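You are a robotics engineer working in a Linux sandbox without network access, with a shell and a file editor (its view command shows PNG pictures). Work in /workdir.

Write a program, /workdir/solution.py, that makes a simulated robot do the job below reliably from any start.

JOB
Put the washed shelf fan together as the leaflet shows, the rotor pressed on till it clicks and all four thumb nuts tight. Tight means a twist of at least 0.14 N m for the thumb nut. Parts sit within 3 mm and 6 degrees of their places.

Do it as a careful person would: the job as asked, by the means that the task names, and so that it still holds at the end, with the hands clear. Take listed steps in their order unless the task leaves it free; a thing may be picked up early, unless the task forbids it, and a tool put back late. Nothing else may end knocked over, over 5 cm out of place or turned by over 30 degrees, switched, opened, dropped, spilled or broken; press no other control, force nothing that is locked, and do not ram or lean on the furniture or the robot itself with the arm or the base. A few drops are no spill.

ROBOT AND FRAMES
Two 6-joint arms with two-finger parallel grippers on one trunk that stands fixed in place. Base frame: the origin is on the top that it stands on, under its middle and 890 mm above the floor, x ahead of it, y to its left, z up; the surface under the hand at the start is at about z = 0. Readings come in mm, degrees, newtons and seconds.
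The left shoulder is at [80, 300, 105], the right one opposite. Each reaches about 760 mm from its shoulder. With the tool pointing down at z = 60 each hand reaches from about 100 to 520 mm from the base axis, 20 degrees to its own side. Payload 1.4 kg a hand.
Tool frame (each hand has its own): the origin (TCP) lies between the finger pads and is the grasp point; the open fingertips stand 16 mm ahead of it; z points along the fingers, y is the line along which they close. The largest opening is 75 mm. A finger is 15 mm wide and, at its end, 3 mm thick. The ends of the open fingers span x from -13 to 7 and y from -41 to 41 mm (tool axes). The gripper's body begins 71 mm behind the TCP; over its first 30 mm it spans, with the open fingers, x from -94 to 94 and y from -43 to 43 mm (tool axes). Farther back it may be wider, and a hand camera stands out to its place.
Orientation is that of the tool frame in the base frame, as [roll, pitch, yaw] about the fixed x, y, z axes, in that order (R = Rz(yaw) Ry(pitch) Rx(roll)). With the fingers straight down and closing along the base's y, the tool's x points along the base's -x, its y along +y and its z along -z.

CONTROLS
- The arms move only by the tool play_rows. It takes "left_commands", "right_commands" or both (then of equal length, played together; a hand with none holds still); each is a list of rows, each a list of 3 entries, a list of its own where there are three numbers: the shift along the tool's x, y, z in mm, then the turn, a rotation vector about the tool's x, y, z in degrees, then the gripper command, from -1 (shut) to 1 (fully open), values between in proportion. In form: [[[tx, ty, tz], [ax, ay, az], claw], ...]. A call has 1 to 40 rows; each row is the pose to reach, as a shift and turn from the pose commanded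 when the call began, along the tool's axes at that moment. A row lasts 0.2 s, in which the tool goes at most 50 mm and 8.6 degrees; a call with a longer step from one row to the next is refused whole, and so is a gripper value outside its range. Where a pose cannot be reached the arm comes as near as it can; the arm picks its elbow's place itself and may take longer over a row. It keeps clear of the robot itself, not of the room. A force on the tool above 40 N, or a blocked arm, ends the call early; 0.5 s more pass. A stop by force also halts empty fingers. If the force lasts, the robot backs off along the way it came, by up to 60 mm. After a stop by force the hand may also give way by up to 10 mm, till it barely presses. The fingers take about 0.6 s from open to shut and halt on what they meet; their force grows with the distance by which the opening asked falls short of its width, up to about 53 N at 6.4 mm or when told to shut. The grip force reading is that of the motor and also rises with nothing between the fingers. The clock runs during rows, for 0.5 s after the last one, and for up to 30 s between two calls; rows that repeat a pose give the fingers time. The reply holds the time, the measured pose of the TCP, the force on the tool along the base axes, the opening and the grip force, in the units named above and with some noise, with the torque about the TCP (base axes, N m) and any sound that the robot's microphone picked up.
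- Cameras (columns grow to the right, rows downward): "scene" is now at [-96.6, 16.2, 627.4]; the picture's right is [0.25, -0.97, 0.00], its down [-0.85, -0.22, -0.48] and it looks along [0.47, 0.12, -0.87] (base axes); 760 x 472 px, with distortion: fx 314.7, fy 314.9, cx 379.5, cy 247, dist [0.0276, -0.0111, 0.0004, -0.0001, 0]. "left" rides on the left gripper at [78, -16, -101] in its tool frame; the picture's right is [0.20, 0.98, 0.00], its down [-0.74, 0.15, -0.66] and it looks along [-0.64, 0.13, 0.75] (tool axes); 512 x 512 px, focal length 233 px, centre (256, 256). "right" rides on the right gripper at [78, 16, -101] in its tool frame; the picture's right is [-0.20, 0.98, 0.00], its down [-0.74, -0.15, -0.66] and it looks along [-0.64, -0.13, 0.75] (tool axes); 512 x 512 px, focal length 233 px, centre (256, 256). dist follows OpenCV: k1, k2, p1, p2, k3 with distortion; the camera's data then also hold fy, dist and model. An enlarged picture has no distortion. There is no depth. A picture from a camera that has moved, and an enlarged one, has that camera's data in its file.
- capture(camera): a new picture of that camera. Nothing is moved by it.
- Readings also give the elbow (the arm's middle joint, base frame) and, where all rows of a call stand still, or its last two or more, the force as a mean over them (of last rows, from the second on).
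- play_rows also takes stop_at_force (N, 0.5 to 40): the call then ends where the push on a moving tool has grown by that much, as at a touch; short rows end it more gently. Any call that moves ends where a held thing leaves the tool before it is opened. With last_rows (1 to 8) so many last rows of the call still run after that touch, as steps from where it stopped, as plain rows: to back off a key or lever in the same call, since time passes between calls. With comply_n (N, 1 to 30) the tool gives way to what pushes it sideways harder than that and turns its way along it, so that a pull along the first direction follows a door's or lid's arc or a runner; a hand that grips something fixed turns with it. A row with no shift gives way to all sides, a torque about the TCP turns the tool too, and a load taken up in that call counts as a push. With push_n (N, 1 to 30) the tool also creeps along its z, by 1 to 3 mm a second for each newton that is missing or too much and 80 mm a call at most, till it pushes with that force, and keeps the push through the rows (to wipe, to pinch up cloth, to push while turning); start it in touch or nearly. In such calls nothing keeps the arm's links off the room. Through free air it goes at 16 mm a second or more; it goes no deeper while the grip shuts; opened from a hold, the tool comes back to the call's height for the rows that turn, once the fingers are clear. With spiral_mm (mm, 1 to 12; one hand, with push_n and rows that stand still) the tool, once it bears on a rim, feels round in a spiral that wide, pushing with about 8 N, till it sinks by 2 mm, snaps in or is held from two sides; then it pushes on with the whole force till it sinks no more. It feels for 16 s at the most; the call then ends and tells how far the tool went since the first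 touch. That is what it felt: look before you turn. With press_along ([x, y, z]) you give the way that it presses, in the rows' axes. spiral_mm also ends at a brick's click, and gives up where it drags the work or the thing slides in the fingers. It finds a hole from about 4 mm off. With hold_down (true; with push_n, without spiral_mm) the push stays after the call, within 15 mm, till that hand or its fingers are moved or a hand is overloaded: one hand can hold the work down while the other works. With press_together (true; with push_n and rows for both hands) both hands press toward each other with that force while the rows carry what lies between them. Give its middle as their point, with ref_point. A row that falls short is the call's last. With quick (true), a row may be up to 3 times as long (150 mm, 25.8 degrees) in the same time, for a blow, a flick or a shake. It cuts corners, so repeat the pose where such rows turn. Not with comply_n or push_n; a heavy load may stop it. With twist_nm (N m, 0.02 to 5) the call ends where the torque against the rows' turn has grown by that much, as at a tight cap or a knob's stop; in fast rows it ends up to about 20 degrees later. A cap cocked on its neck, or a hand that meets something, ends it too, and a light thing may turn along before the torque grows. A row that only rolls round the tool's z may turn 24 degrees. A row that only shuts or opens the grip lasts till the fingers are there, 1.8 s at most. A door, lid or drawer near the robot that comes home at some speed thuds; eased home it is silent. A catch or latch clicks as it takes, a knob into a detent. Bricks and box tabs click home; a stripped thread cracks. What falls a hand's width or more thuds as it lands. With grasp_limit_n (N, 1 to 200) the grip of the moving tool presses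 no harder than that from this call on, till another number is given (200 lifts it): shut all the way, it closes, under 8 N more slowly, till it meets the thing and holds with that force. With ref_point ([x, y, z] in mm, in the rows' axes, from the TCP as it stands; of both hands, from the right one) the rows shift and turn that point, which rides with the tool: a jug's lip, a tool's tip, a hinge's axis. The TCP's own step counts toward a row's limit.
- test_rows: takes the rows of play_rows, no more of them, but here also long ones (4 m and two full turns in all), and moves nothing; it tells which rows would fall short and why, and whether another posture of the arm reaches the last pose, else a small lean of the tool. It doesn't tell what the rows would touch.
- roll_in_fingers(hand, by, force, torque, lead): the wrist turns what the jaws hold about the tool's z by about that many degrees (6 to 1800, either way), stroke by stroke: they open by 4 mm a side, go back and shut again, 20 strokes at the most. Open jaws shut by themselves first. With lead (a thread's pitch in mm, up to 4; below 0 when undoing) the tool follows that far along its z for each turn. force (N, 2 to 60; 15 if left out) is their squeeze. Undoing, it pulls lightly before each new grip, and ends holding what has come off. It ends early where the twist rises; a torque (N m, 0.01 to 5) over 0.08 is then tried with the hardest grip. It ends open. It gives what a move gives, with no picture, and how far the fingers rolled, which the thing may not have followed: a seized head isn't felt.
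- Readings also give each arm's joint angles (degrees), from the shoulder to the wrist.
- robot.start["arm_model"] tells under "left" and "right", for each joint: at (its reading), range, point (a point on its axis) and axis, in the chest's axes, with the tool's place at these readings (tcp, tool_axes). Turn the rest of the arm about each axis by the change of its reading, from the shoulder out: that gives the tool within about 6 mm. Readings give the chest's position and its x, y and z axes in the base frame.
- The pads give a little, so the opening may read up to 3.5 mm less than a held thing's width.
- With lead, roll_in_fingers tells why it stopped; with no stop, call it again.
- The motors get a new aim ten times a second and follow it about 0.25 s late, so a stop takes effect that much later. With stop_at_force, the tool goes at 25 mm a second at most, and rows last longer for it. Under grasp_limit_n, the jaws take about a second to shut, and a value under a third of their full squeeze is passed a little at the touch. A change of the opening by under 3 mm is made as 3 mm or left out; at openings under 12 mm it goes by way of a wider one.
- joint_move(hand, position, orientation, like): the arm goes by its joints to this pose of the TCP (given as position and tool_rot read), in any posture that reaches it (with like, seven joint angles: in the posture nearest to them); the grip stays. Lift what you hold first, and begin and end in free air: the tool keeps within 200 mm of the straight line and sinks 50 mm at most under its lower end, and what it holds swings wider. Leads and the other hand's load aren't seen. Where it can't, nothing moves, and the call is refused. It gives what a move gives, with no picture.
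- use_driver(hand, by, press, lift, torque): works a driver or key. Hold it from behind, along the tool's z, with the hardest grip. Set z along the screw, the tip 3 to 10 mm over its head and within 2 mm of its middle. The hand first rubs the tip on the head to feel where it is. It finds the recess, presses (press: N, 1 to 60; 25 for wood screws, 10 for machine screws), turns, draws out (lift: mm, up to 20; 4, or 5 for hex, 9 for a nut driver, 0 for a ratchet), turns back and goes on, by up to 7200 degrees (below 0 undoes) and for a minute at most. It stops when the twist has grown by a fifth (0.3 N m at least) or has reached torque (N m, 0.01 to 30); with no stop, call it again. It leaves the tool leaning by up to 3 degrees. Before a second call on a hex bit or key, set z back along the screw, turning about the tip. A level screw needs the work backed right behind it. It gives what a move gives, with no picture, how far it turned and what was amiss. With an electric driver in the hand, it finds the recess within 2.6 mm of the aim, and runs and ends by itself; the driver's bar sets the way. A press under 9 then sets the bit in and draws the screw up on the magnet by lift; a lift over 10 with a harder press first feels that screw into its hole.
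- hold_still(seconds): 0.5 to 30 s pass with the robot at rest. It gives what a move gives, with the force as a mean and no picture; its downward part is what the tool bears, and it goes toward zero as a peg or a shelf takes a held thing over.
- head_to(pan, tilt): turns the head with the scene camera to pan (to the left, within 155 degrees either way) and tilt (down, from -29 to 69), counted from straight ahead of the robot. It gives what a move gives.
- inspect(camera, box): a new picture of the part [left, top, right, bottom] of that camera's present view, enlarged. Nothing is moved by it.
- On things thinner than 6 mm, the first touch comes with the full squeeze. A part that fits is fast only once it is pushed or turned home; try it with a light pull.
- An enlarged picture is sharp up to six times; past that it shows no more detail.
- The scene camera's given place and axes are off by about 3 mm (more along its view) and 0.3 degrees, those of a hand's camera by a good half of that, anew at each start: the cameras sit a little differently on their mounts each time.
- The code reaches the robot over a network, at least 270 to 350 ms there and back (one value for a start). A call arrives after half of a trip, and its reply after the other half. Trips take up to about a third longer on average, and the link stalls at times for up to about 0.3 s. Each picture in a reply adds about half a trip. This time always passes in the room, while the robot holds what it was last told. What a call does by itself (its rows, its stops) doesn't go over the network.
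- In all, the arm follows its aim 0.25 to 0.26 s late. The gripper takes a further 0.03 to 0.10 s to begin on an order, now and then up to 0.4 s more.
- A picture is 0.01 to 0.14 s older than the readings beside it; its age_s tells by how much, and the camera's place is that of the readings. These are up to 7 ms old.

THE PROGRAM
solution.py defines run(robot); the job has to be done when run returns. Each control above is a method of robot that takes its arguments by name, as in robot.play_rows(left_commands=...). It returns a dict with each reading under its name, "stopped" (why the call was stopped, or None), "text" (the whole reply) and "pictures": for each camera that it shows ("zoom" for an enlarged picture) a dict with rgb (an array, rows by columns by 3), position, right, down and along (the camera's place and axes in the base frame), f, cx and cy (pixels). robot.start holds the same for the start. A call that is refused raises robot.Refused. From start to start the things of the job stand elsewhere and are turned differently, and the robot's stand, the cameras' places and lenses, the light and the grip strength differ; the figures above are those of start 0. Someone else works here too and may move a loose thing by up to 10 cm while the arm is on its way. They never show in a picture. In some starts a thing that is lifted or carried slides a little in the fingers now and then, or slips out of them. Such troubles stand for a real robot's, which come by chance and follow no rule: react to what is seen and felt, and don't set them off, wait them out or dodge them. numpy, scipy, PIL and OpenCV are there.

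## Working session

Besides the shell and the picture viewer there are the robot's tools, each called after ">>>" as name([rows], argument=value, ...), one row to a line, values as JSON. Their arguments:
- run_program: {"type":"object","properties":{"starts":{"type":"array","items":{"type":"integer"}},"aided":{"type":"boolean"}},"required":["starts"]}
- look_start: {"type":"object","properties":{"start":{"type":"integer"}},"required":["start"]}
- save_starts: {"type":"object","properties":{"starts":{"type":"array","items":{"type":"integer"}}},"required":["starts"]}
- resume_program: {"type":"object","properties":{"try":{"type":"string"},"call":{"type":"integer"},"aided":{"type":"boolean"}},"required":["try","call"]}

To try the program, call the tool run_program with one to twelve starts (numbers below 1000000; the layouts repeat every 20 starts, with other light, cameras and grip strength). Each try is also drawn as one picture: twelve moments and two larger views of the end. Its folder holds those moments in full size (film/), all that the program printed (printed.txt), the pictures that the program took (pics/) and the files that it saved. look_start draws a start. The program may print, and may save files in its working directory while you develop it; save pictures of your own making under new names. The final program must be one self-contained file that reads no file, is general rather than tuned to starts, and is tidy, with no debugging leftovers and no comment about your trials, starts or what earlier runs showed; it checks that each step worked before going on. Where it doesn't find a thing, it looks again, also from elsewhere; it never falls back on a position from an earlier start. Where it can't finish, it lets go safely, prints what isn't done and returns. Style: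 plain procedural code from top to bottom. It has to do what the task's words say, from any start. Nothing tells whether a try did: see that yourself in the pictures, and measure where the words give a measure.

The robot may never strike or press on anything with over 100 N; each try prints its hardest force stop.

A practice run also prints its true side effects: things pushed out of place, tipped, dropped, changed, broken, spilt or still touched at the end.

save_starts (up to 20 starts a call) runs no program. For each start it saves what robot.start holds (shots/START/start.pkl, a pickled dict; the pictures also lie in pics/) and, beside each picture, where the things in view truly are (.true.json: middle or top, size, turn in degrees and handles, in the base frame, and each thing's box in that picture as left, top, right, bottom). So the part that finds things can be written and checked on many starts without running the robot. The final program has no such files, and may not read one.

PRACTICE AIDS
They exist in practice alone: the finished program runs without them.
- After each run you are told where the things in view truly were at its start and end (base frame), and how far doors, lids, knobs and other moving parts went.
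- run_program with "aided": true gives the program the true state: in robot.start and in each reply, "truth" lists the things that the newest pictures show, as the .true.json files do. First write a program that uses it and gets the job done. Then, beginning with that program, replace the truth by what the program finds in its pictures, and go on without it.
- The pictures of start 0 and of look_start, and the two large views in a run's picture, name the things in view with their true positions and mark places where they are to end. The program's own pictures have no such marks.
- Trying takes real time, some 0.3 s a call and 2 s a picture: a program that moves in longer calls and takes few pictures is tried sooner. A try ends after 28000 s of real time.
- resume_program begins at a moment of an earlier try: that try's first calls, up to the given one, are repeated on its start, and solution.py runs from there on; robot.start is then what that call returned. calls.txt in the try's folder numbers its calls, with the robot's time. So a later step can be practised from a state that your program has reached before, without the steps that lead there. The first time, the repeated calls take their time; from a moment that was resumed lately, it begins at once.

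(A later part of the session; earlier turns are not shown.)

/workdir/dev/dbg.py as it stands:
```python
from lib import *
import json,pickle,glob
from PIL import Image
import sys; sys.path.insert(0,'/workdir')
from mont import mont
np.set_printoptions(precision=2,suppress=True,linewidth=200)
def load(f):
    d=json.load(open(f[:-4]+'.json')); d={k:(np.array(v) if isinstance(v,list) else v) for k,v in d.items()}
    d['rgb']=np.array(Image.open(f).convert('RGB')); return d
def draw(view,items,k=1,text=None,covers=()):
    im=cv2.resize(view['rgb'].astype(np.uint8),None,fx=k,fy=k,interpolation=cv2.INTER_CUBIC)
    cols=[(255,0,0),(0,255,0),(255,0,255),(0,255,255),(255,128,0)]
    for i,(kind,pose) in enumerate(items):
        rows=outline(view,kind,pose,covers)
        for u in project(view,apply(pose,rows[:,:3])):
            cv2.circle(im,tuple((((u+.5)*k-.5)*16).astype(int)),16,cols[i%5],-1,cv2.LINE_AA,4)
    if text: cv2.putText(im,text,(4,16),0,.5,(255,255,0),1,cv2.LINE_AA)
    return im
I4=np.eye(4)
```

```bash
cd /workdir; ls; ls dev; wc -l dev/p*.py; cat dev/mk.sh; cat solution.py; cat dev/devlog.py
```

```text
__pycache__
ckpt
dev
mont.py
pics
runs
shots
solution.py
start0
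__pycache__
calib.py
dbg.py
devlog.py
fits.py
kin.py
layouts.pkl
lib.py
mk.sh
mklay.py
old
p1_geom.py
p2_shapes.py
p3_fit.py
p4_arm.py
p5_look.py
p6_plan.py
p7_survey.py
p8_hand.py
p9_run.py
sv.py
t1.py
t10.py
t11.py
t12.py
t13.py
t14.py
t15.py
t16.py
t17.py
t2.py
t20.py
t21.py
t22.py
t3.py
t4.py
t5.py
t6.py
t7.py
t8.py
t9.py
vis0.py
   66 dev/p1_geom.py
  194 dev/p2_shapes.py
  178 dev/p3_fit.py
  234 dev/p4_arm.py
   84 dev/p5_look.py
  270 dev/p6_plan.py
  176 dev/p7_survey.py
  241 dev/p8_hand.py
   55 dev/p9_run.py
 1498 total
cd /workdir/dev; cat p[0-9]*_*.py > lib.py
import os, sys
os.environ['OMP_NUM_THREADS']=os.environ['OPENBLAS_NUM_THREADS']='1'
sys.path.insert(0,'/workdir/dev')
import devlog, lib, cv2
cv2.setNumThreads(1)
def run(robot):
    lib.run(devlog.Spy(robot))
"""wraps lib.locate / robot calls to keep overlays and a compact log"""
import lib, numpy as np, os, cv2, pickle, time
from dbg import draw
from PIL import Image
np.set_printoptions(precision=1,suppress=True,linewidth=220)
LOG=open('log.txt','a'); NOW=[0,0.]; JOB=[None]; SPY=[None]
def dbg(*a):
    print(f'{NOW[0]:4d} {NOW[1]:6.1f}',*a,file=LOG,flush=True)
    if a and a[0]=='DONE' and JOB[0] is not None: ckpt(JOB[0],SPY[0],str(len(JOB[0].done)))
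lib.dbg=dbg
N=[0]; _locate=lib.locate
def locate(view,targets,guesses,radius,grain=1.5,covers=(),*a,**k):
    pose,share=_locate(view,targets,guesses,radius,grain,covers,*a,**k)
    N[0]+=1; os.makedirs('fits',exist_ok=True)
    name='+'.join(sorted({t[0][:3] for t in targets}))
    d=lib.untwist(lib.inv(guesses[len(guesses)//2])@pose)
    Image.fromarray(draw(view,[(t,pose@p) for t,p in targets],text=f'{N[0]} {name} {share:.2f}',covers=covers)).save(f'fits/{N[0]:03d}.jpg',quality=85)
    dbg(f'      fit {N[0]} {name} {share:.2f}',d)
    return pose,share
lib.locate=locate
_step=lib.do_step
def do_step(job,*a): JOB[0]=job; return _step(job,*a)
lib.do_step=do_step
class Spy:
    def __init__(s,r): s.r=r; s.start=r.start; s.Refused=r.Refused; s.n=0; SPY[0]=s
    def __getattr__(s,name):
        f=getattr(s.r,name)
        def g(**k):
            out=f(**k); s.n+=1; NOW[:]=s.n,out.get('clock',NOW[1]) or NOW[1]
            known=('stops so far','stopped in row','clock','left_','right_','chest','head pan','left joints allow','right joints allow')
            extra=[l for l in out['text'].split('\n') if not l.startswith(known) and 'times; it has' not in l and l!='taken']
            if extra or (out['stopped'] and 'torque grew' not in out['stopped']): dbg(f'   [{name}]',out['stopped'],extra)
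            return out
        return g

def ckpt(job,robot,name):
    for a in job.arms: a.robot=None
    job.robot=None
    open(f'ck_{name}.pkl','wb').write(pickle.dumps(job)); 
    for a in job.arms: a.robot=robot
    job.robot=robot
    print('CKPT',name,'call',robot.n,file=LOG,flush=True)
def restore(run,name,robot):
    import glob
    job=pickle.load(open(glob.glob(f'/workdir/runs/{run}*/ck_{name}.pkl')[0],'rb'))
    for a in job.arms: a.robot=robot
    job.robot=robot
    return job
```

```bash
cd /workdir/dev; cat p1_geom.py p2_shapes.py
```

```text
from types import SimpleNamespace

import cv2
import numpy as np
from scipy.spatial.transform import Rotation

X, Y, Z = np.eye(3)
dbg = lambda *a: None  #dbg

# ---------------------------------------------------------------- poses (4 x 4, mm and degrees)


def unit(v):
    return v / np.maximum(np.linalg.norm(v, axis=-1, keepdims=True), 1e-9)


def rot(vector):
    return cv2.Rodrigues(np.radians(np.asarray(vector, float)))[0]


def rotvec(matrix):
    return Rotation.from_matrix(matrix[:3, :3]).as_rotvec(degrees=True)


def frame(position=(0, 0, 0), rotation=np.eye(3)):
    pose = np.eye(4)
    pose[:3, :3], pose[:3, 3] = rotation, position
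    return pose


def inv(pose):
    return frame(-pose[:3, :3].T @ pose[:3, 3], pose[:3, :3].T)


def apply(pose, points):
    return np.asarray(points, float) @ pose[:3, :3].T + pose[:3, 3]


def twist(step):
    return frame(step[:3], rot(step[3:]))


def untwist(pose):
    return np.r_[pose[:3, 3], rotvec(pose)]


def shifted(pose, by):
    return frame(by) @ pose


def heading(vector):
    return np.degrees(np.arctan2(vector[1], vector[0]))


def angle(a, b):
    return np.degrees(np.arccos(np.clip(unit(a) @ unit(b), -1, 1)))


def wrap(degrees, period=360):
    return (degrees + period / 2) % period - period / 2


def polar(radius, degrees, z=0.0):
    return np.array([radius * np.cos(np.radians(degrees)), radius * np.sin(np.radians(degrees)), z])


# ---------------------------------------------------------------- the parts' shapes
# A part's frame has its origin in the middle of its underside, z up. An edge point is a row of:
# place, tangent, outward direction, tone (how the inside differs from the outside), and the
# normals of the two faces that meet there.

ANY, DARK, LIGHT, BLUE, BRASS = range(5)
D = dict(a=60., zt=38., bore=56.9, n=68.9, nz=12., ly0=-18.1, ly1=42.1, lz0=14.9, lz1=33.9, disc=21., dz=4.5, sr=2.5,
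         fa=59.85, fz=10.8, fb=10.3, fr=53.95, fw=2., fh=3.25, gk=15.8, gb=1.05, gz=14.55, ge=7.5, gh=3.2, gt=2., gr0=21.3, gr1=55.3, gwz=3., gw=.74, gs=1., gsz=1.,
         hub=21., nr=10.46, nh=2.72, nc=6.05, nch=.9, nf=9.53, nk=3.65,
         Ar=54., Aa=17.3, Az=19.5, Br=54., Bz=11.9, Cr=54., Ca=-17.2, Cz=4.4, Dr=36.8, Da=10.6, Dz=19.5, Er=36.8, Ea=-24.3, Ez=4.4, Fa=5.3, Fz=19.5, Ga=-29.9, Gz=4.4)


def edge_rows(places, tangents, face_a, face_b, tone, outward=None):
    face_a, face_b = np.asarray(face_a, float), np.asarray(face_b, float)
    outward = face_a + face_b if outward is None else outward
    columns = np.broadcast_arrays(places, tangents, outward, face_a, face_b)
    return np.column_stack(list(columns) + [np.full(len(places), tone)])


def line(a, b, face_a, face_b, tone, step=3.0, outward=None):
    a, b = np.asarray(a, float), np.asarray(b, float)
    count = max(2, int(np.linalg.norm(b - a) / step))
    along = (np.arange(count) + 0.5)[:, None] / count
    return edge_rows(a + along * (b - a), unit(b - a), face_a, face_b, tone, outward)


def rim(centre, radius, up, tone, step=3.0, hole=False):
    """The edge between a cylinder's wall and its top (up = 1) or bottom (up = -1)."""
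    turns = np.linspace(0, 2 * np.pi, max(12, int(2 * np.pi * radius / step)), endpoint=False)
    radial = np.column_stack([np.cos(turns), np.sin(turns), 0 * turns])
    return edge_rows(np.asarray(centre) + radius * radial, np.cross(Z, radial),
                     -radial if hole else radial, up * Z, tone)


def ring(centre, radius, tone, step):
    """A level circle that shows all round."""
    rows = rim(centre, radius, 1, tone, step)
    return edge_rows(rows[:, :3], rows[:, 3:6], Z, -Z, tone, rows[:, 9:12])


def flanks(centre, radius, top, eye, tone, step=1.5):
    """The two outlines of an upright cylinder as seen from eye."""
    centre = np.asarray(centre, float)
    toward = eye - centre
    spread = np.degrees(np.arccos(min(1.0, radius / max(np.hypot(*toward[:2]), 1e-6))))
    rows = []
    for side in (-1, 1):
        out = polar(1, heading(toward) + side * spread)
        foot = centre + radius * out
        rows.append(line(foot, [foot[0], foot[1], top], unit(toward), -unit(toward), tone, step, out))
    return np.vstack(rows)


def repeated(rows, count):
    rows = np.vstack(rows)
    copies = []
    for k in range(count):
        copy = rows.copy()
        copy[:, :15] = (rows[:, :15].reshape(-1, 3) @ rot(Z * 360 * k / count).T).reshape(-1, 15)
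        copies.append(copy)
    return np.vstack(copies)


def studs():
    return [np.array([x, y, 0.0]) for x in (-52.5, 52.5) for y in (-52.5, 52.5)]


def nest_edges(eye):
    n, nz = D['n'], D['nz']
    return repeated([line([n, -n, nz], [n, n, nz], X, Z, BLUE, 4), line([n, -n, 0], [n, n, 0], X, -Z, BLUE, 4)], 4)


def housing_edges(eye):
    a, zt, n, nz = D['a'], D['zt'], D['n'], D['nz']
    y0, y1, z0, z1 = D['ly0'], D['ly1'], D['lz0'], D['lz1']
    label = [line([-a, y0, z], [-a, y1, z], -X, X, LIGHT, 3, out) for z, out in ((z0, -Z), (z1, Z))]
    label += [line([-a, y, z0], [-a, y, z1], -X, X, LIGHT, 3, out) for y, out in ((y0, -Y), (y1, Y))]
    side = [line([a, -48, zt], [a, 48, zt], X, Z, DARK)]
    return np.vstack([repeated(side, 4), rim([0, 0, zt], D['bore'], 1, DARK, hole=True),
                      rim([0, 0, 0], D['bore'], -1, DARK, hole=True),
                      rim([0, 0, D['dz']], D['disc'], 1, DARK), rim([0, 0, 0], D['disc'], -1, DARK)]
                     + label + [flanks(s + Z * (zt + 1), D['sr'], 61, eye, ANY, 3) for s in studs()])


def housing_solid(p):
    square, radius, z = np.abs(p[..., :2]).max(-1), np.hypot(p[..., 0], p[..., 1]), p[..., 2]
    return (((square < 60) & (radius > 56.5) & (z < 38)) | ((square > 60) & (square < 68.5) & (z < 12))
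            | ((radius < 15) & (z < 22)))


def rotor_edges(eye):
    d = D
    outline = [polar(22, d['Fa'], d['Fz']), polar(d['Dr'], d['Da'], d['Dz']), polar(d['Ar'], d['Aa'], d['Az']), polar(d['Br'], 0, d['Bz']),
               polar(d['Cr'], d['Ca'], d['Cz']), polar(d['Er'], d['Ea'], d['Ez']), polar(22, d['Ga'], d['Gz'])]
    middle = np.mean(outline, axis=0)
    vane = [line(a, b, Z, -Z, ANY, 3, unit((a + b) / 2 - middle)) for a, b in zip(outline, outline[1:])]
    return np.vstack([repeated(vane, 7), rim([0, 0, 29.3], D['hub'], 1, ANY, 2), flanks([0, 0, 20], D['hub'], 29, eye, ANY)])


def rotor_solid(p):
    return (np.hypot(p[..., 0], p[..., 1]) < 21) & (p[..., 2] > 0) & (p[..., 2] < 29.5)


def rotor_sweep(p):
    return rotor_solid(p) | ((np.hypot(p[..., 0], p[..., 1]) < 54) & (p[..., 2] > 6) & (p[..., 2] < 18))


def filter_edges(eye):
    a, z, r, w = D['fa'], D['fz'], D['fr'], D['fw']
    quarter = [line([a, -a, z], [a, a, z], X, Z, BLUE), line([a, -a, 0], [a, a, 0], X, -Z, BLUE),
               line([4, w, D['fb']], [r - 3, w, D['fb']], Y, Z, BLUE), line([4, -w, D['fb']], [r - 3, -w, D['fb']], -Y, Z, BLUE),
               rim([52.5, 52.5, z], D['fh'], 1, LIGHT, 1.5, hole=True)]
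    holes = quarter[-1]
    holes[:, 9:12] = -Z
    return np.vstack([repeated(quarter, 4), rim([0, 0, z], r, 1, BLUE, hole=True)])


def filter_solid(p):
    return (np.abs(p[..., :2]).max(-1) < 60.3) & (p[..., 2] > 0) & (p[..., 2] < D['fz'] - .3)


def guard_edges(eye):
    d = D
    corner = np.array([52.5, 52.5, d['gt']])
    eyelet = [rim(corner, d['ge'], 1, ANY, 1.5), rim(corner, d['gh'], 1, ANY, 1.2, hole=True)]
    rows = [repeated(eyelet, 4), rim([0, 0, d['gz'] - .5], d['gk'], 1, DARK, 1.5), rim([0, 0, d['gb']], d['gk'], -1, DARK, 1.5),
            flanks([0, 0, 2], d['gk'], 13, eye, DARK)]
    wires = [rim([0, 0, d['gwz']], r, 1, ANY, 9) for r in np.linspace(d['gr0'], d['gr1'], 6)[2:]]
    wires.append(repeated([line(polar(18, 45, d['gsz']), polar(65, 45, d['gsz']), Z, Z, ANY, 5)], 4))
    wires = np.vstack(wires)
    toward = unit(eye - wires[:, :3])
    across = unit(np.cross(wires[:, 3:6], toward))
    for side in (-1, 1):
        rows.append(edge_rows(wires[:, :3] + side * d['gw'] * across, wires[:, 3:6], toward, -toward, ANY, side * across))
    return np.vstack(rows)


def guard_solid(p):
    return (np.hypot(p[..., 0], p[..., 1]) < 15.5) & (p[..., 2] > 1) & (p[..., 2] < 14)


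def nut_edges(eye):
    r, c = D['nr'], D['nch']
    rows = [rim([0, 0, 15 - c], r, 1, BRASS, 1.2), rim([0, 0, 4 + c], r, -1, BRASS, 1.2), flanks([0, 0, 5], r, 14, eye, BRASS, 1.2),
            flanks([0, 0, 0], D['nc'], 4, eye, ANY, 1.2)]
    if eye[2] > 25:
        rows += [ring(Z * 15, D['nf'], ANY, 2.0), ring(Z * 15, D['nh'], DARK, 0.6)]
    if eye[2] < -10:
        collar = np.vstack([ring(Z * z, D['nc'], ANY, 1.0) for z in (0, 4)])
        rows += [ring(Z * 4, D['nf'], ANY, 2.0), ring(Z * 0, D['nk'], ANY, 0.8), collar[collar[:, 6:9] @ unit(eye) > 0.1]]
    if unit(eye)[2] > -0.7:
        rows.append(rim([0, 0, 0], D['nc'], -1, ANY, 1.2))
    return np.vstack(rows)


def nut_solid(p):
    radius, z = np.hypot(p[..., 0], p[..., 1]), p[..., 2]
    return (z > 0.2) & (z < 14.5) & (radius > 3) & (radius < np.where(z > 4.5, 10.0, 5.7))


FINGER = np.array([[5.96, 17.94, -36.87], [5.78, 7.5, -11.69], [5.69, 2.65, 15.43],
                   [5.05, 0.32, 16.04], [-6.14, 0.18, 15.76], [-29.14, 0.55, -11.93]])


def finger_edges(eye):
    """The finger on the +y side, its pad in the plane y = 0."""
    faces = [(X, Y), (X, Y), (X, Z), (-Y, Z), (-Y, unit(Z * 0.6 - X))]
    return np.vstack([line(a, b, *two, DARK, 1.5) for a, b, two in zip(FINGER, FINGER[1:], faces)])


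def finger_solid(p):
    x, y, back = p[..., 0], p[..., 1], 16 - p[..., 2]
    return ((back > 0) & (back < 80) & (x < 5.8) & (x > -6 - 0.83 * back)
            & (y > 0.3) & (y < np.maximum(2.5 + 0.18 * back, 0.41 * back - 4)))


def fingers(width):
    """Where the two fingers are in the tool's frame; the second is the mirror image of the first."""
    return [("finger", frame(Y * side * width / 2, np.diag([1.0, side, 1.0]))) for side in (1, -1)]


def hand_solid(width):
    """What the hand hides from its own camera, with a margin."""
    def solid(p):
        x, y, back = p[..., 0], np.abs(p[..., 1]) - width / 2, 17 - p[..., 2]
        finger = (x < 7) & (x > -7 - 0.83 * back) & (y > -1) & (y < np.maximum(3.5 + 0.18 * back, 0.41 * back - 3))
        return (back > 0) & (finger | ((back > 68) & (x < 10) & (y < 30)))
    return solid


EDGES = dict(nest=nest_edges, finger=finger_edges, housing=housing_edges, rotor=rotor_edges, filter=filter_edges, guard=guard_edges, nut=nut_edges)
SOLID = dict(nest=housing_solid, finger=finger_solid, housing=housing_solid, rotor=rotor_solid, filter=filter_solid, guard=guard_solid, nut=nut_solid)
HIDES = dict(SOLID, rotor=rotor_sweep)
```

```bash
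cd /workdir/dev; cat p3_fit.py p4_arm.py
```

```text
# ---------------------------------------------------------------- fitting shapes to pictures


def make_view(picture):
    """A picture with its camera's pose, in the form that the fitting works on."""
    axes = np.column_stack([picture["right"], picture["down"], picture["along"]])
    rgb = np.asarray(picture["rgb"], np.float32)
    return dict(rgb=rgb, pose=frame(picture["position"], Rotation.from_matrix(axes).as_matrix()),
                f=picture["f"], centre=np.array([picture["cx"], picture["cy"]]) - 0.5,
                size=np.array(rgb.shape[1::-1]))


def project(view, points):
    local = apply(inv(view["pose"]), points)
    return local[..., :2] / np.maximum(local[..., 2:], 1.0) * view["f"] + view["centre"]


def on_level(view, pixel, z):
    """The point at height z that shows at this pixel."""
    eye = view["pose"][:3, 3]
    ray = view["pose"][:3, :3] @ np.r_[(np.asarray(pixel) - view["centre"]) / view["f"], 1]
    return eye + ray * (z - eye[2]) / min(ray[2], -0.05)


def hidden(points, eye, solid, pose=np.eye(4)):
    reach = np.r_[1.5:12:1.5, 12:170:3.0][:, None]
    return solid(apply(inv(pose), points[:, None] + unit(eye - points)[:, None] * reach)).any(1)


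def outline(view, kind, pose, covers=()):
    """The edge points of a part that show as outlines in this view, in the part's frame."""
    eye = apply(inv(pose), view["pose"][:3, 3])
    rows = EDGES[kind](eye)
    toward = unit(eye - rows[:, :3])
    facing = np.column_stack([np.sum(toward * rows[:, 9:12], 1), np.sum(toward * rows[:, 12:15], 1)])
    rows = rows[(facing.max(1) > 0.03) & (facing.min(1) < 0)]
    pixels = project(view, apply(pose, rows[:, :3]))
    rows = rows[np.all((pixels > 4) & (pixels < view["size"] - 5), 1)]
    points = rows[:, :3] + 0.4 * unit(rows[:, 6:9])
    covered = hidden(points, eye, SOLID[kind])
    for solid, where in covers:
        covered |= hidden(points, eye, solid, inv(pose) @ where)
    return rows[~covered]


def group_outline(view, targets, pose, covers):
    """The outline of several parts, each given as (kind, pose within the group), in the group's frame."""
    rows = []
    for kind, place in targets:
        others = [(SOLID[k], pose @ p) for k, p in targets if k != kind]
        part = outline(view, kind, pose @ place, list(covers) + others)
        part[:, :3] = apply(place, part[:, :3])
        part[:, 3:9] = (part[:, 3:9].reshape(-1, 3) @ place[:3, :3].T).reshape(-1, 6)
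        rows.append(part)
    return np.vstack(rows)


def edge_normals(view, pose, rows):
    """Where edge points fall in the picture, their outward normals there, and pixels per mm."""
    points = apply(pose, rows[:, :3])
    pixels = project(view, points)
    along = unit(project(view, apply(pose, rows[:, :3] + 0.1 * rows[:, 3:6])) - pixels)
    normals = along[:, ::-1] * [1, -1]
    outward = project(view, apply(pose, rows[:, :3] + 0.1 * rows[:, 6:9])) - pixels
    normals *= np.where(np.sum(normals * outward, 1) < 0, -1, 1)[:, None]
    return pixels, normals, view["f"] / np.maximum((points - view["pose"][:3, 3]) @ view["pose"][:3, 2], 20)


def step_strength(inner, outer, tone):
    """How strongly the step from the inner to the outer colour is of the expected kind."""
    level = (inner + outer).mean(-1) / 2 + 30
    lighter = (outer - inner).mean(-1) / level
    warmth = [(c[..., 0] - c[..., 2]) / (c[..., 0] + c[..., 2] + 30) for c in (inner, outer)]
    size = np.linalg.norm(outer - inner, axis=-1) / 1.7 / level + np.abs(warmth[1] - warmth[0])
    agrees = np.select([tone == DARK, tone == LIGHT, tone == BLUE, tone == BRASS],
                       [lighter, -lighter, warmth[1] - warmth[0], warmth[0] - warmth[1]], size)
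    return np.minimum(size, 3 * np.maximum(agrees, 0))


def find_edges(view, pixels, normals, tone, reach):
    """The three best steps across each edge point, as offsets along the normal, with strengths."""
    pitch = max(1.0, reach / 14)
    image = view["rgb"] if pitch < 1.5 else cv2.GaussianBlur(view["rgb"], (0, 0), pitch / 2)
    half = int(reach / pitch) + 3
    offsets = np.arange(-half, half + 1) * pitch
    profile = 0
    for slide in (-1.5, 0, 1.5):
        at = pixels[:, None] + normals[:, None] * offsets[:, None] + (normals[:, None, ::-1] * [1, -1]) * slide * pitch
        at = at.astype(np.float32)
        profile = profile + cv2.remap(image, at[..., 0], at[..., 1], cv2.INTER_LINEAR, borderMode=cv2.BORDER_REPLICATE) / 3
    strength = step_strength(profile[:, :-2], profile[:, 2:], tone[:, None])
    before, here, after = strength[:, :-2], strength[:, 1:-1], strength[:, 2:]
    peaks = np.where((here >= before) & (here > after), here, 0)
    best = np.argsort(-peaks, 1)[:, :3]
    before, here, after, peaks = (np.take_along_axis(v, best, 1) for v in (before, here, after, peaks))
    between = np.clip((before - after) / (2 * (before - 2 * here + after) - 1e-9), -0.5, 0.5)
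    return offsets[2:-2][best] + between * pitch, peaks


def fit(view, targets, pose, reaches=(4, 2, 1), slack=(10, 10, 10, 5, 5, 10), covers=()):
    """Move a rigid group of parts, each given as (kind, pose within the group), from pose onto its
    outlines. reaches are the search widths in mm, slack is how far the first pose may be off.
    Returns the pose and the share of the outline that was found in place."""
    first, share = pose, 0.0
    stiffness = 1 / np.square(slack)
    for reach in reaches:
        rows = group_outline(view, targets, pose, covers)
        if len(rows) < 15:
            return pose, 0.0
        pixels, normals, scale = edge_normals(view, pose, rows)
        offsets, strengths = find_edges(view, pixels, normals, rows[:, 15], max(2.0, reach * np.median(scale)))
        trust = np.clip((strengths - 0.03) / 0.12, 0, 1) * np.sqrt(strengths / (strengths[:, :1] + 1e-9))
        finest = np.maximum(0.2, 0.5 / scale)
        for shrink in (0.8, 0.6, 0.45, 0.35, 0.25, 0.25):
            now = project(view, apply(pose, rows[:, :3]))
            gaps = (offsets - np.sum((now - pixels) * normals, 1)[:, None]) / scale[:, None]
            width = np.maximum(reach * shrink, finest)
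            weights = trust / (1 + (gaps / width[:, None]) ** 2) ** 2
            choice = weights.argmax(1)[:, None]
            gap, weight = (np.take_along_axis(v, choice, 1)[:, 0] for v in (gaps, weights))
            slopes = np.column_stack([
                np.sum((project(view, apply(pose @ twist(0.01 * e), rows[:, :3])) - now) * normals, 1) / scale / 0.01
                for e in np.eye(6)])
            weight = weight / (2.5 * width) ** 2
            normal = slopes.T @ (slopes * weight[:, None]) + np.diag(stiffness)
            pull = slopes.T @ (weight * gap) - stiffness * untwist(inv(first) @ pose)
            pose = pose @ twist(np.linalg.solve(normal, pull))
        share = float(np.mean(((np.abs(gaps) < 2 * finest[:, None]) * trust).max(1)))
        view["last"] = (rows, gaps, weights)  #dbg
    return pose, share


def edge_maps(view, shrink, tones):
    """For each tone and each of 16 directions, where a reduced picture has such an edge."""
    image = cv2.GaussianBlur(cv2.resize(view["rgb"], None, fx=shrink, fy=shrink, interpolation=cv2.INTER_AREA), (0, 0), 0.6)
    maps = {}
    steps = [[cv2.warpAffine(image, np.float32([[1, 0, s * d[0]], [0, 1, s * d[1]]]), image.shape[1::-1],
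                             borderMode=cv2.BORDER_REPLICATE) for s in (1, -1)]
             for d in (polar(1, 22.5 * k) for k in range(16))]
    plain = [step_strength(*steps[k], np.array(ANY)) for k in range(8)]
    for tone in tones:
        for k in range(16):
            strength = plain[k % 8] if tone == ANY else step_strength(*steps[k], np.array(tone))
            clear = np.maximum(strength - 1.5 * plain[(k + 4) % 8], 0) / (strength + 0.08)
            maps[tone, k] = cv2.dilate(clear.astype(np.float32), np.ones((2, 2)))
    return maps


def search(view, targets, guesses, radius, grain=1.5, covers=(), keep=3):
    """Slide each guessed pose over the picture by up to radius (mm). Returns the best poses."""
    scale = view["f"] / max(apply(inv(view["pose"]), guesses[0][:3, 3])[2], 30)
    shrink = min(1.0, 1 / (grain * scale))
    span = int(radius * scale * shrink) + 1
    maps, found = None, []
    for pose in guesses:
        rows = group_outline(view, targets, pose, covers)
        if len(rows) < 15:
            continue
        pixels, normals, _ = edge_normals(view, pose, rows)
        if maps is None:
            tones = np.unique(np.vstack([EDGES[kind](Z * 100) for kind, _ in targets])[:, 15]).astype(int)
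            maps = {key: np.pad(m, span + 1) for key, m in edge_maps(view, shrink, tones).items()}
        cells = np.round((pixels + 0.5) * shrink).astype(int) + 1
        bins = np.round(np.degrees(np.arctan2(normals[:, 1], normals[:, 0])) / 22.5).astype(int) % 16
        score = sum(maps[int(tone), k][v:v + 2 * span + 1, u:u + 2 * span + 1]
                    for (u, v), k, tone in zip(cells, bins, rows[:, 15])) / (len(rows) + 20)
        for v, u in np.argwhere((score == cv2.dilate(score, np.ones((7, 7)))) & (score > 0.7 * score.max())):
            pixel = project(view, pose[:3, 3]) + (np.array([u, v]) - span) / shrink
            found.append((score[v, u], frame(on_level(view, pixel, pose[2, 3]), pose[:3, :3])))
    return [pose for _, pose in sorted(found, key=lambda item: -item[0])[:keep]]


def locate(view, targets, guesses, radius, grain=1.5, covers=(), slack=(10, 10, 10, 5, 5, 10), keep=3):
    """The best fit to be had near any of the guessed poses, and its share."""
    fits = [fit(view, targets, pose, grain * np.array([3, 2, 1.2, 0.7, 0.5]), slack, covers)
            for pose in search(view, targets, guesses, radius, grain, covers, keep)]
    return max(fits, key=lambda item: item[1], default=(guesses[0], 0.0))

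# ---------------------------------------------------------------- the arms
# arm.q is what the motors read, arm.lag how far the command lies beyond that (friction, load),
# and arm.bias + arm.gap how far the real joints lie from the reading (offsets, backlash).

JOINTS = [0, 1, 3, 4, 5, 6]
FRICTION = np.array([0.23, 0.65, 0.25, 0.17, 0.22, 0.2])
BACKLASH = np.array([0.17, 0, 0, 0, 0, 0])
LIMIT_MARGIN = np.array([2, 2, 18, 2, 2, 2.0])


class Mishap(Exception):
    """A step didn't go as it should."""


def reading_pose(reply, hand):
    turn = Rotation.from_euler("xyz", reply[hand + "_tool_rot"], degrees=True).as_matrix()
    return frame(reply[hand + "_position"], turn)


def make_arm(robot, hand):
    start = robot.start
    model, chest = start["arm_model"][hand], np.array(start["chest position"])
    arm = SimpleNamespace(
        robot=robot, hand=hand, at=np.array(model["at"])[JOINTS], limits=np.array(model["range"])[JOINTS],
        points=np.array(model["point"])[JOINTS] + chest, axes=unit(np.array(model["axis"])[JOINTS]),
        rest=frame(model["tcp"] + chest, Rotation.from_matrix(np.transpose(model["tool_axes"])).as_matrix()),
        bias=np.zeros(6), gap=np.zeros(6), lag=np.zeros(6), claw=1.0, held=None, heard="",
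        parked=False, anchored=False, mount_share=0.55)
    arm.q = arm.at
    arm.first_view = make_view(start["pictures"][hand])
    arm.mount = arm.given_mount = inv(reading_pose(start, hand)) @ arm.first_view["pose"]
    take_reading(arm, start)
    return arm


def kinematics(arm, q):
    """For rows of joint angles: the tool's poses and the Jacobians (per degree)."""
    q = np.atleast_2d(q)
    poses = np.tile(np.eye(4), (len(q), 1, 1))
    points, axes = np.empty((2, len(q), 6, 3))
    for i, (point, axis) in enumerate(zip(arm.points, arm.axes)):
        points[:, i], axes[:, i] = poses[:, :3, :3] @ point + poses[:, :3, 3], poses[:, :3, :3] @ axis
        link = np.tile(np.eye(4), (len(q), 1, 1))
        link[:, :3, :3] = Rotation.from_rotvec(np.outer(q[:, i] - arm.at[i], axis), degrees=True).as_matrix()
        link[:, :3, 3] = point - link[:, :3, :3] @ point
        poses = poses @ link
    poses = poses @ arm.rest
    speeds = np.radians(np.cross(axes, poses[:, None, :3, 3] - points))
    return poses, np.concatenate([speeds, axes], 2).transpose(0, 2, 1)


def forward(arm, q):
    return kinematics(arm, q)[0][0]


def solve(arm, poses, q=None):
    """Joint angles for each of the poses, sought from q on, and whether they reach it."""
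    poses = np.reshape(poses, (-1, 4, 4))
    if q is None:
        toward = poses[:, :3, 3] - arm.points[0]
        azimuth = np.degrees(np.arctan2(toward[:, 1], toward[:, 0]))
        facing = np.degrees(np.arctan2(-poses[:, 0, 1], poses[:, 1, 1]))
        q = np.tile([0, 20, 90, 60, 90, 0.0], (len(poses), 1))
        q[:, 0], q[:, 5] = azimuth * arm.axes[0, 2], wrap(facing - azimuth) * arm.axes[5, 2]
    q = np.array(np.broadcast_to(q, (len(poses), 6)), float)
    for _ in range(20):
        now, jacobians = kinematics(arm, q)
        turns = Rotation.from_matrix(poses[:, :3, :3] @ now[:, :3, :3].transpose(0, 2, 1)).as_rotvec(degrees=True)
        errors = np.hstack([poses[:, :3, 3] - now[:, :3, 3], turns])
        if np.abs(errors).max() < 0.005:
            break
        across = jacobians.transpose(0, 2, 1)
        steps = np.linalg.solve(across @ jacobians + 1e-3 * np.eye(6), across @ errors[..., None])[..., 0]
        q += steps * np.minimum(1, 25 / (np.abs(steps).max(1, keepdims=True) + 1e-9))
    return q, np.abs(errors).max(1) < 0.1


def joint_room(arm, q):
    """How many degrees each joint is from the end of its usable range."""
    return np.minimum(q - arm.bias - arm.limits[:, 0], arm.limits[:, 1] - q + arm.bias) - LIMIT_MARGIN


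def note_pose(arm, pose, seed):
    q = solve(arm, pose, seed)[0][0]
    arm.gap = np.clip(arm.gap - (q - arm.q), -BACKLASH, BACKLASH)
    arm.lag, arm.q = arm.lag - (q - arm.q), q


def take_reading(arm, reply):
    note_pose(arm, reading_pose(reply, arm.hand), np.array(reply[arm.hand + "_joint angles"])[JOINTS])
    arm.width = reply[arm.hand + "_width"]
    arm.force = np.array(reply[arm.hand + "_ft_force"])
    arm.torque = np.array(reply[arm.hand + "_wrist_torque"])
    arm.heard += " ".join(line for line in reply.get("text", "").splitlines() if line.startswith("heard"))


def true_joints(arm):
    return arm.q + arm.bias + arm.gap


def tool(arm):
    return forward(arm, true_joints(arm))


def in_rows(arm, commands, pace):
    """The commands, with more put between those that lie farther apart than a row goes."""
    ends = np.array([arm.q + arm.lag] + list(commands))
    poses = kinematics(arm, ends)[0]
    rows = []
    for k in range(len(commands)):
        step = untwist(inv(poses[k]) @ poses[k + 1])
        count = int(max(np.linalg.norm(step[:3]) / 45, np.linalg.norm(step[3:]) / 8) / pace) + 1
        rows += list(np.linspace(ends[k], ends[k + 1], count + 1)[1:])
    return rows


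def play(arm, commands, **options):
    """Send joint commands as rows. Returns whether a twist that was watched for ended them."""
    commands = in_rows(arm, commands, 3 if options.get("quick") else 1)
    for first in range(0, len(commands), 40):
        part = np.array(commands[first:first + 40])
        start = inv(forward(arm, arm.q + arm.lag))
        steps = [untwist(start @ pose) for pose in kinematics(arm, part)[0]]
        rows = [[step[:3].tolist(), step[3:].tolist(), arm.claw] for step in steps]
        reply = arm.robot.play_rows(**{arm.hand + "_commands": rows}, **options)
        take_reading(arm, reply)
        if reply["stopped"] or "out of reach" in reply["text"]:
            arm.lag = np.zeros(6)
            if "twist_nm" in options and "torque" in str(reply["stopped"]):
                return True
            raise Mishap(reply["stopped"] or "a place is out of reach")
        arm.lag = part[-1] - arm.q
    return False


def set_claw(arm, opening):
    arm.claw = float(np.clip(opening / 37.5 - 1, -1, 1))


def follow(arm, path, free=True, opening=None, **options):
    """Lead the real joints along path, against friction and backlash; the fingers first go to the
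    opening, if one is given. After a move in free air, part of what the joints fell short by is put
    down to a standing load and allowed for."""
    held, way, commands = true_joints(arm), np.zeros(6), []
    if opening is not None:
        set_claw(arm, opening)
        commands.append(arm.q + arm.lag)
    for q in list(path) + [path[-1]]:
        moving = np.abs(q - held) > 0.06
        way, held = np.where(moving, np.sign(q - held), way), np.where(moving, q, held)
        commands.append(held - arm.bias + np.where(way, way * (FRICTION + BACKLASH), -arm.gap))
    stopped = play(arm, commands, **options)
    if free:
        arm.lag = way * FRICTION + 0.6 * np.clip(arm.lag - way * FRICTION, -0.8, 0.8)
    return stopped


def within_reach(arm, pose, q):
    """Joint angles for pose; where the arm can't take it, the fingers lean outward as far as needed."""
    across = np.cross(unit((pose[:3, 3] - arm.points[0]) * [1, 1, 0]), Z)
    for leans in ([0], range(1, 50)):
        found, reached = solve(arm, [frame(pose[:3, 3], rot(across * lean) @ pose[:3, :3]) for lean in leans], q)
        room = np.where(reached, np.minimum(joint_room(arm, found).min(1), 0), -np.inf)
        if room.max() == 0:
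            break
    if not reached.any():
        raise Mishap("a place is out of reach")
    return found[room.argmax()] - np.minimum(joint_room(arm, found[room.argmax()]), 0) * np.sign(
        arm.limits.mean(1) - found[room.argmax()])


def straight(arm, start, goal, q, step):
    """Joint angles along the straight way from pose start (at q) to pose goal."""
    shift, turn = goal[:3, 3] - start[:3, 3], rotvec(goal[:3, :3] @ start[:3, :3].T)
    count = int(max(np.linalg.norm(shift) / step, np.linalg.norm(turn) / 6)) + 1
    path = []
    for part in np.arange(1, count + 1) / count:
        q = within_reach(arm, frame(start[:3, 3] + part * shift, rot(part * turn) @ start[:3, :3]), q)
        path.append(q)
    return path


def swing(arm, start, goal):
    """Joint angles along the straight way in joint space, in steps that one row can make."""
    poses = kinematics(arm, np.linspace(start, goal, 9))[0]
    steps = np.array([untwist(inv(a) @ b) for a, b in zip(poses, poses[1:])])
    count = int(8 * max(np.linalg.norm(steps[:, :3], axis=1).max() / 40, np.linalg.norm(steps[:, 3:], axis=1).max() / 7)) + 1
    return list(np.linspace(start, goal, count + 1)[1:])


def move(arm, goal, step=10.0, **options):
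    follow(arm, straight(arm, tool(arm), goal, true_joints(arm), step), **options)


def settle(arm, goal, within=0.7, tries=4):
    """Go to goal and correct till the readings agree with it."""
    for _ in range(tries):
        move(arm, goal)
        error = tool(arm)[:3, 3] - goal[:3, 3]
        dbg("      settle", error, rotvec(tool(arm) @ inv(goal)))  #dbg
        if np.hypot(*error[:2]) < within and abs(error[2]) < max(1.2, within):
            break


def sink(arm, pose, depth, step):
    """Go down by one more step, to depth below pose. Returns how far the hand stays above that."""
    goal = shifted(pose, -Z * depth)
    follow(arm, straight(arm, shifted(goal, Z * step), goal, true_joints(arm), 3), free=False)
    return tool(arm)[2, 3] - goal[2, 3]


def ease_off(arm):
    follow(arm, [true_joints(arm)], free=False)


def touch_down(arm, pose, depths):
    """Go down in steps till something bears the hand or its load."""
    for depth in depths:
        short = sink(arm, pose, depth, 4)
        dbg("      touch", depth, round(short, 1), arm.force)  #dbg
        if short > 3:
            break
    ease_off(arm)


def grip(arm, opening):
    set_claw(arm, opening)
    play(arm, [arm.q + arm.lag] * 2, grasp_limit_n=200)


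def down(yaw, lean=0.0):
    """The tool pointing down and facing yaw, its fingers leaning forward by lean."""
    return rot(Z * yaw) @ rot(Y * (180 - lean))
```

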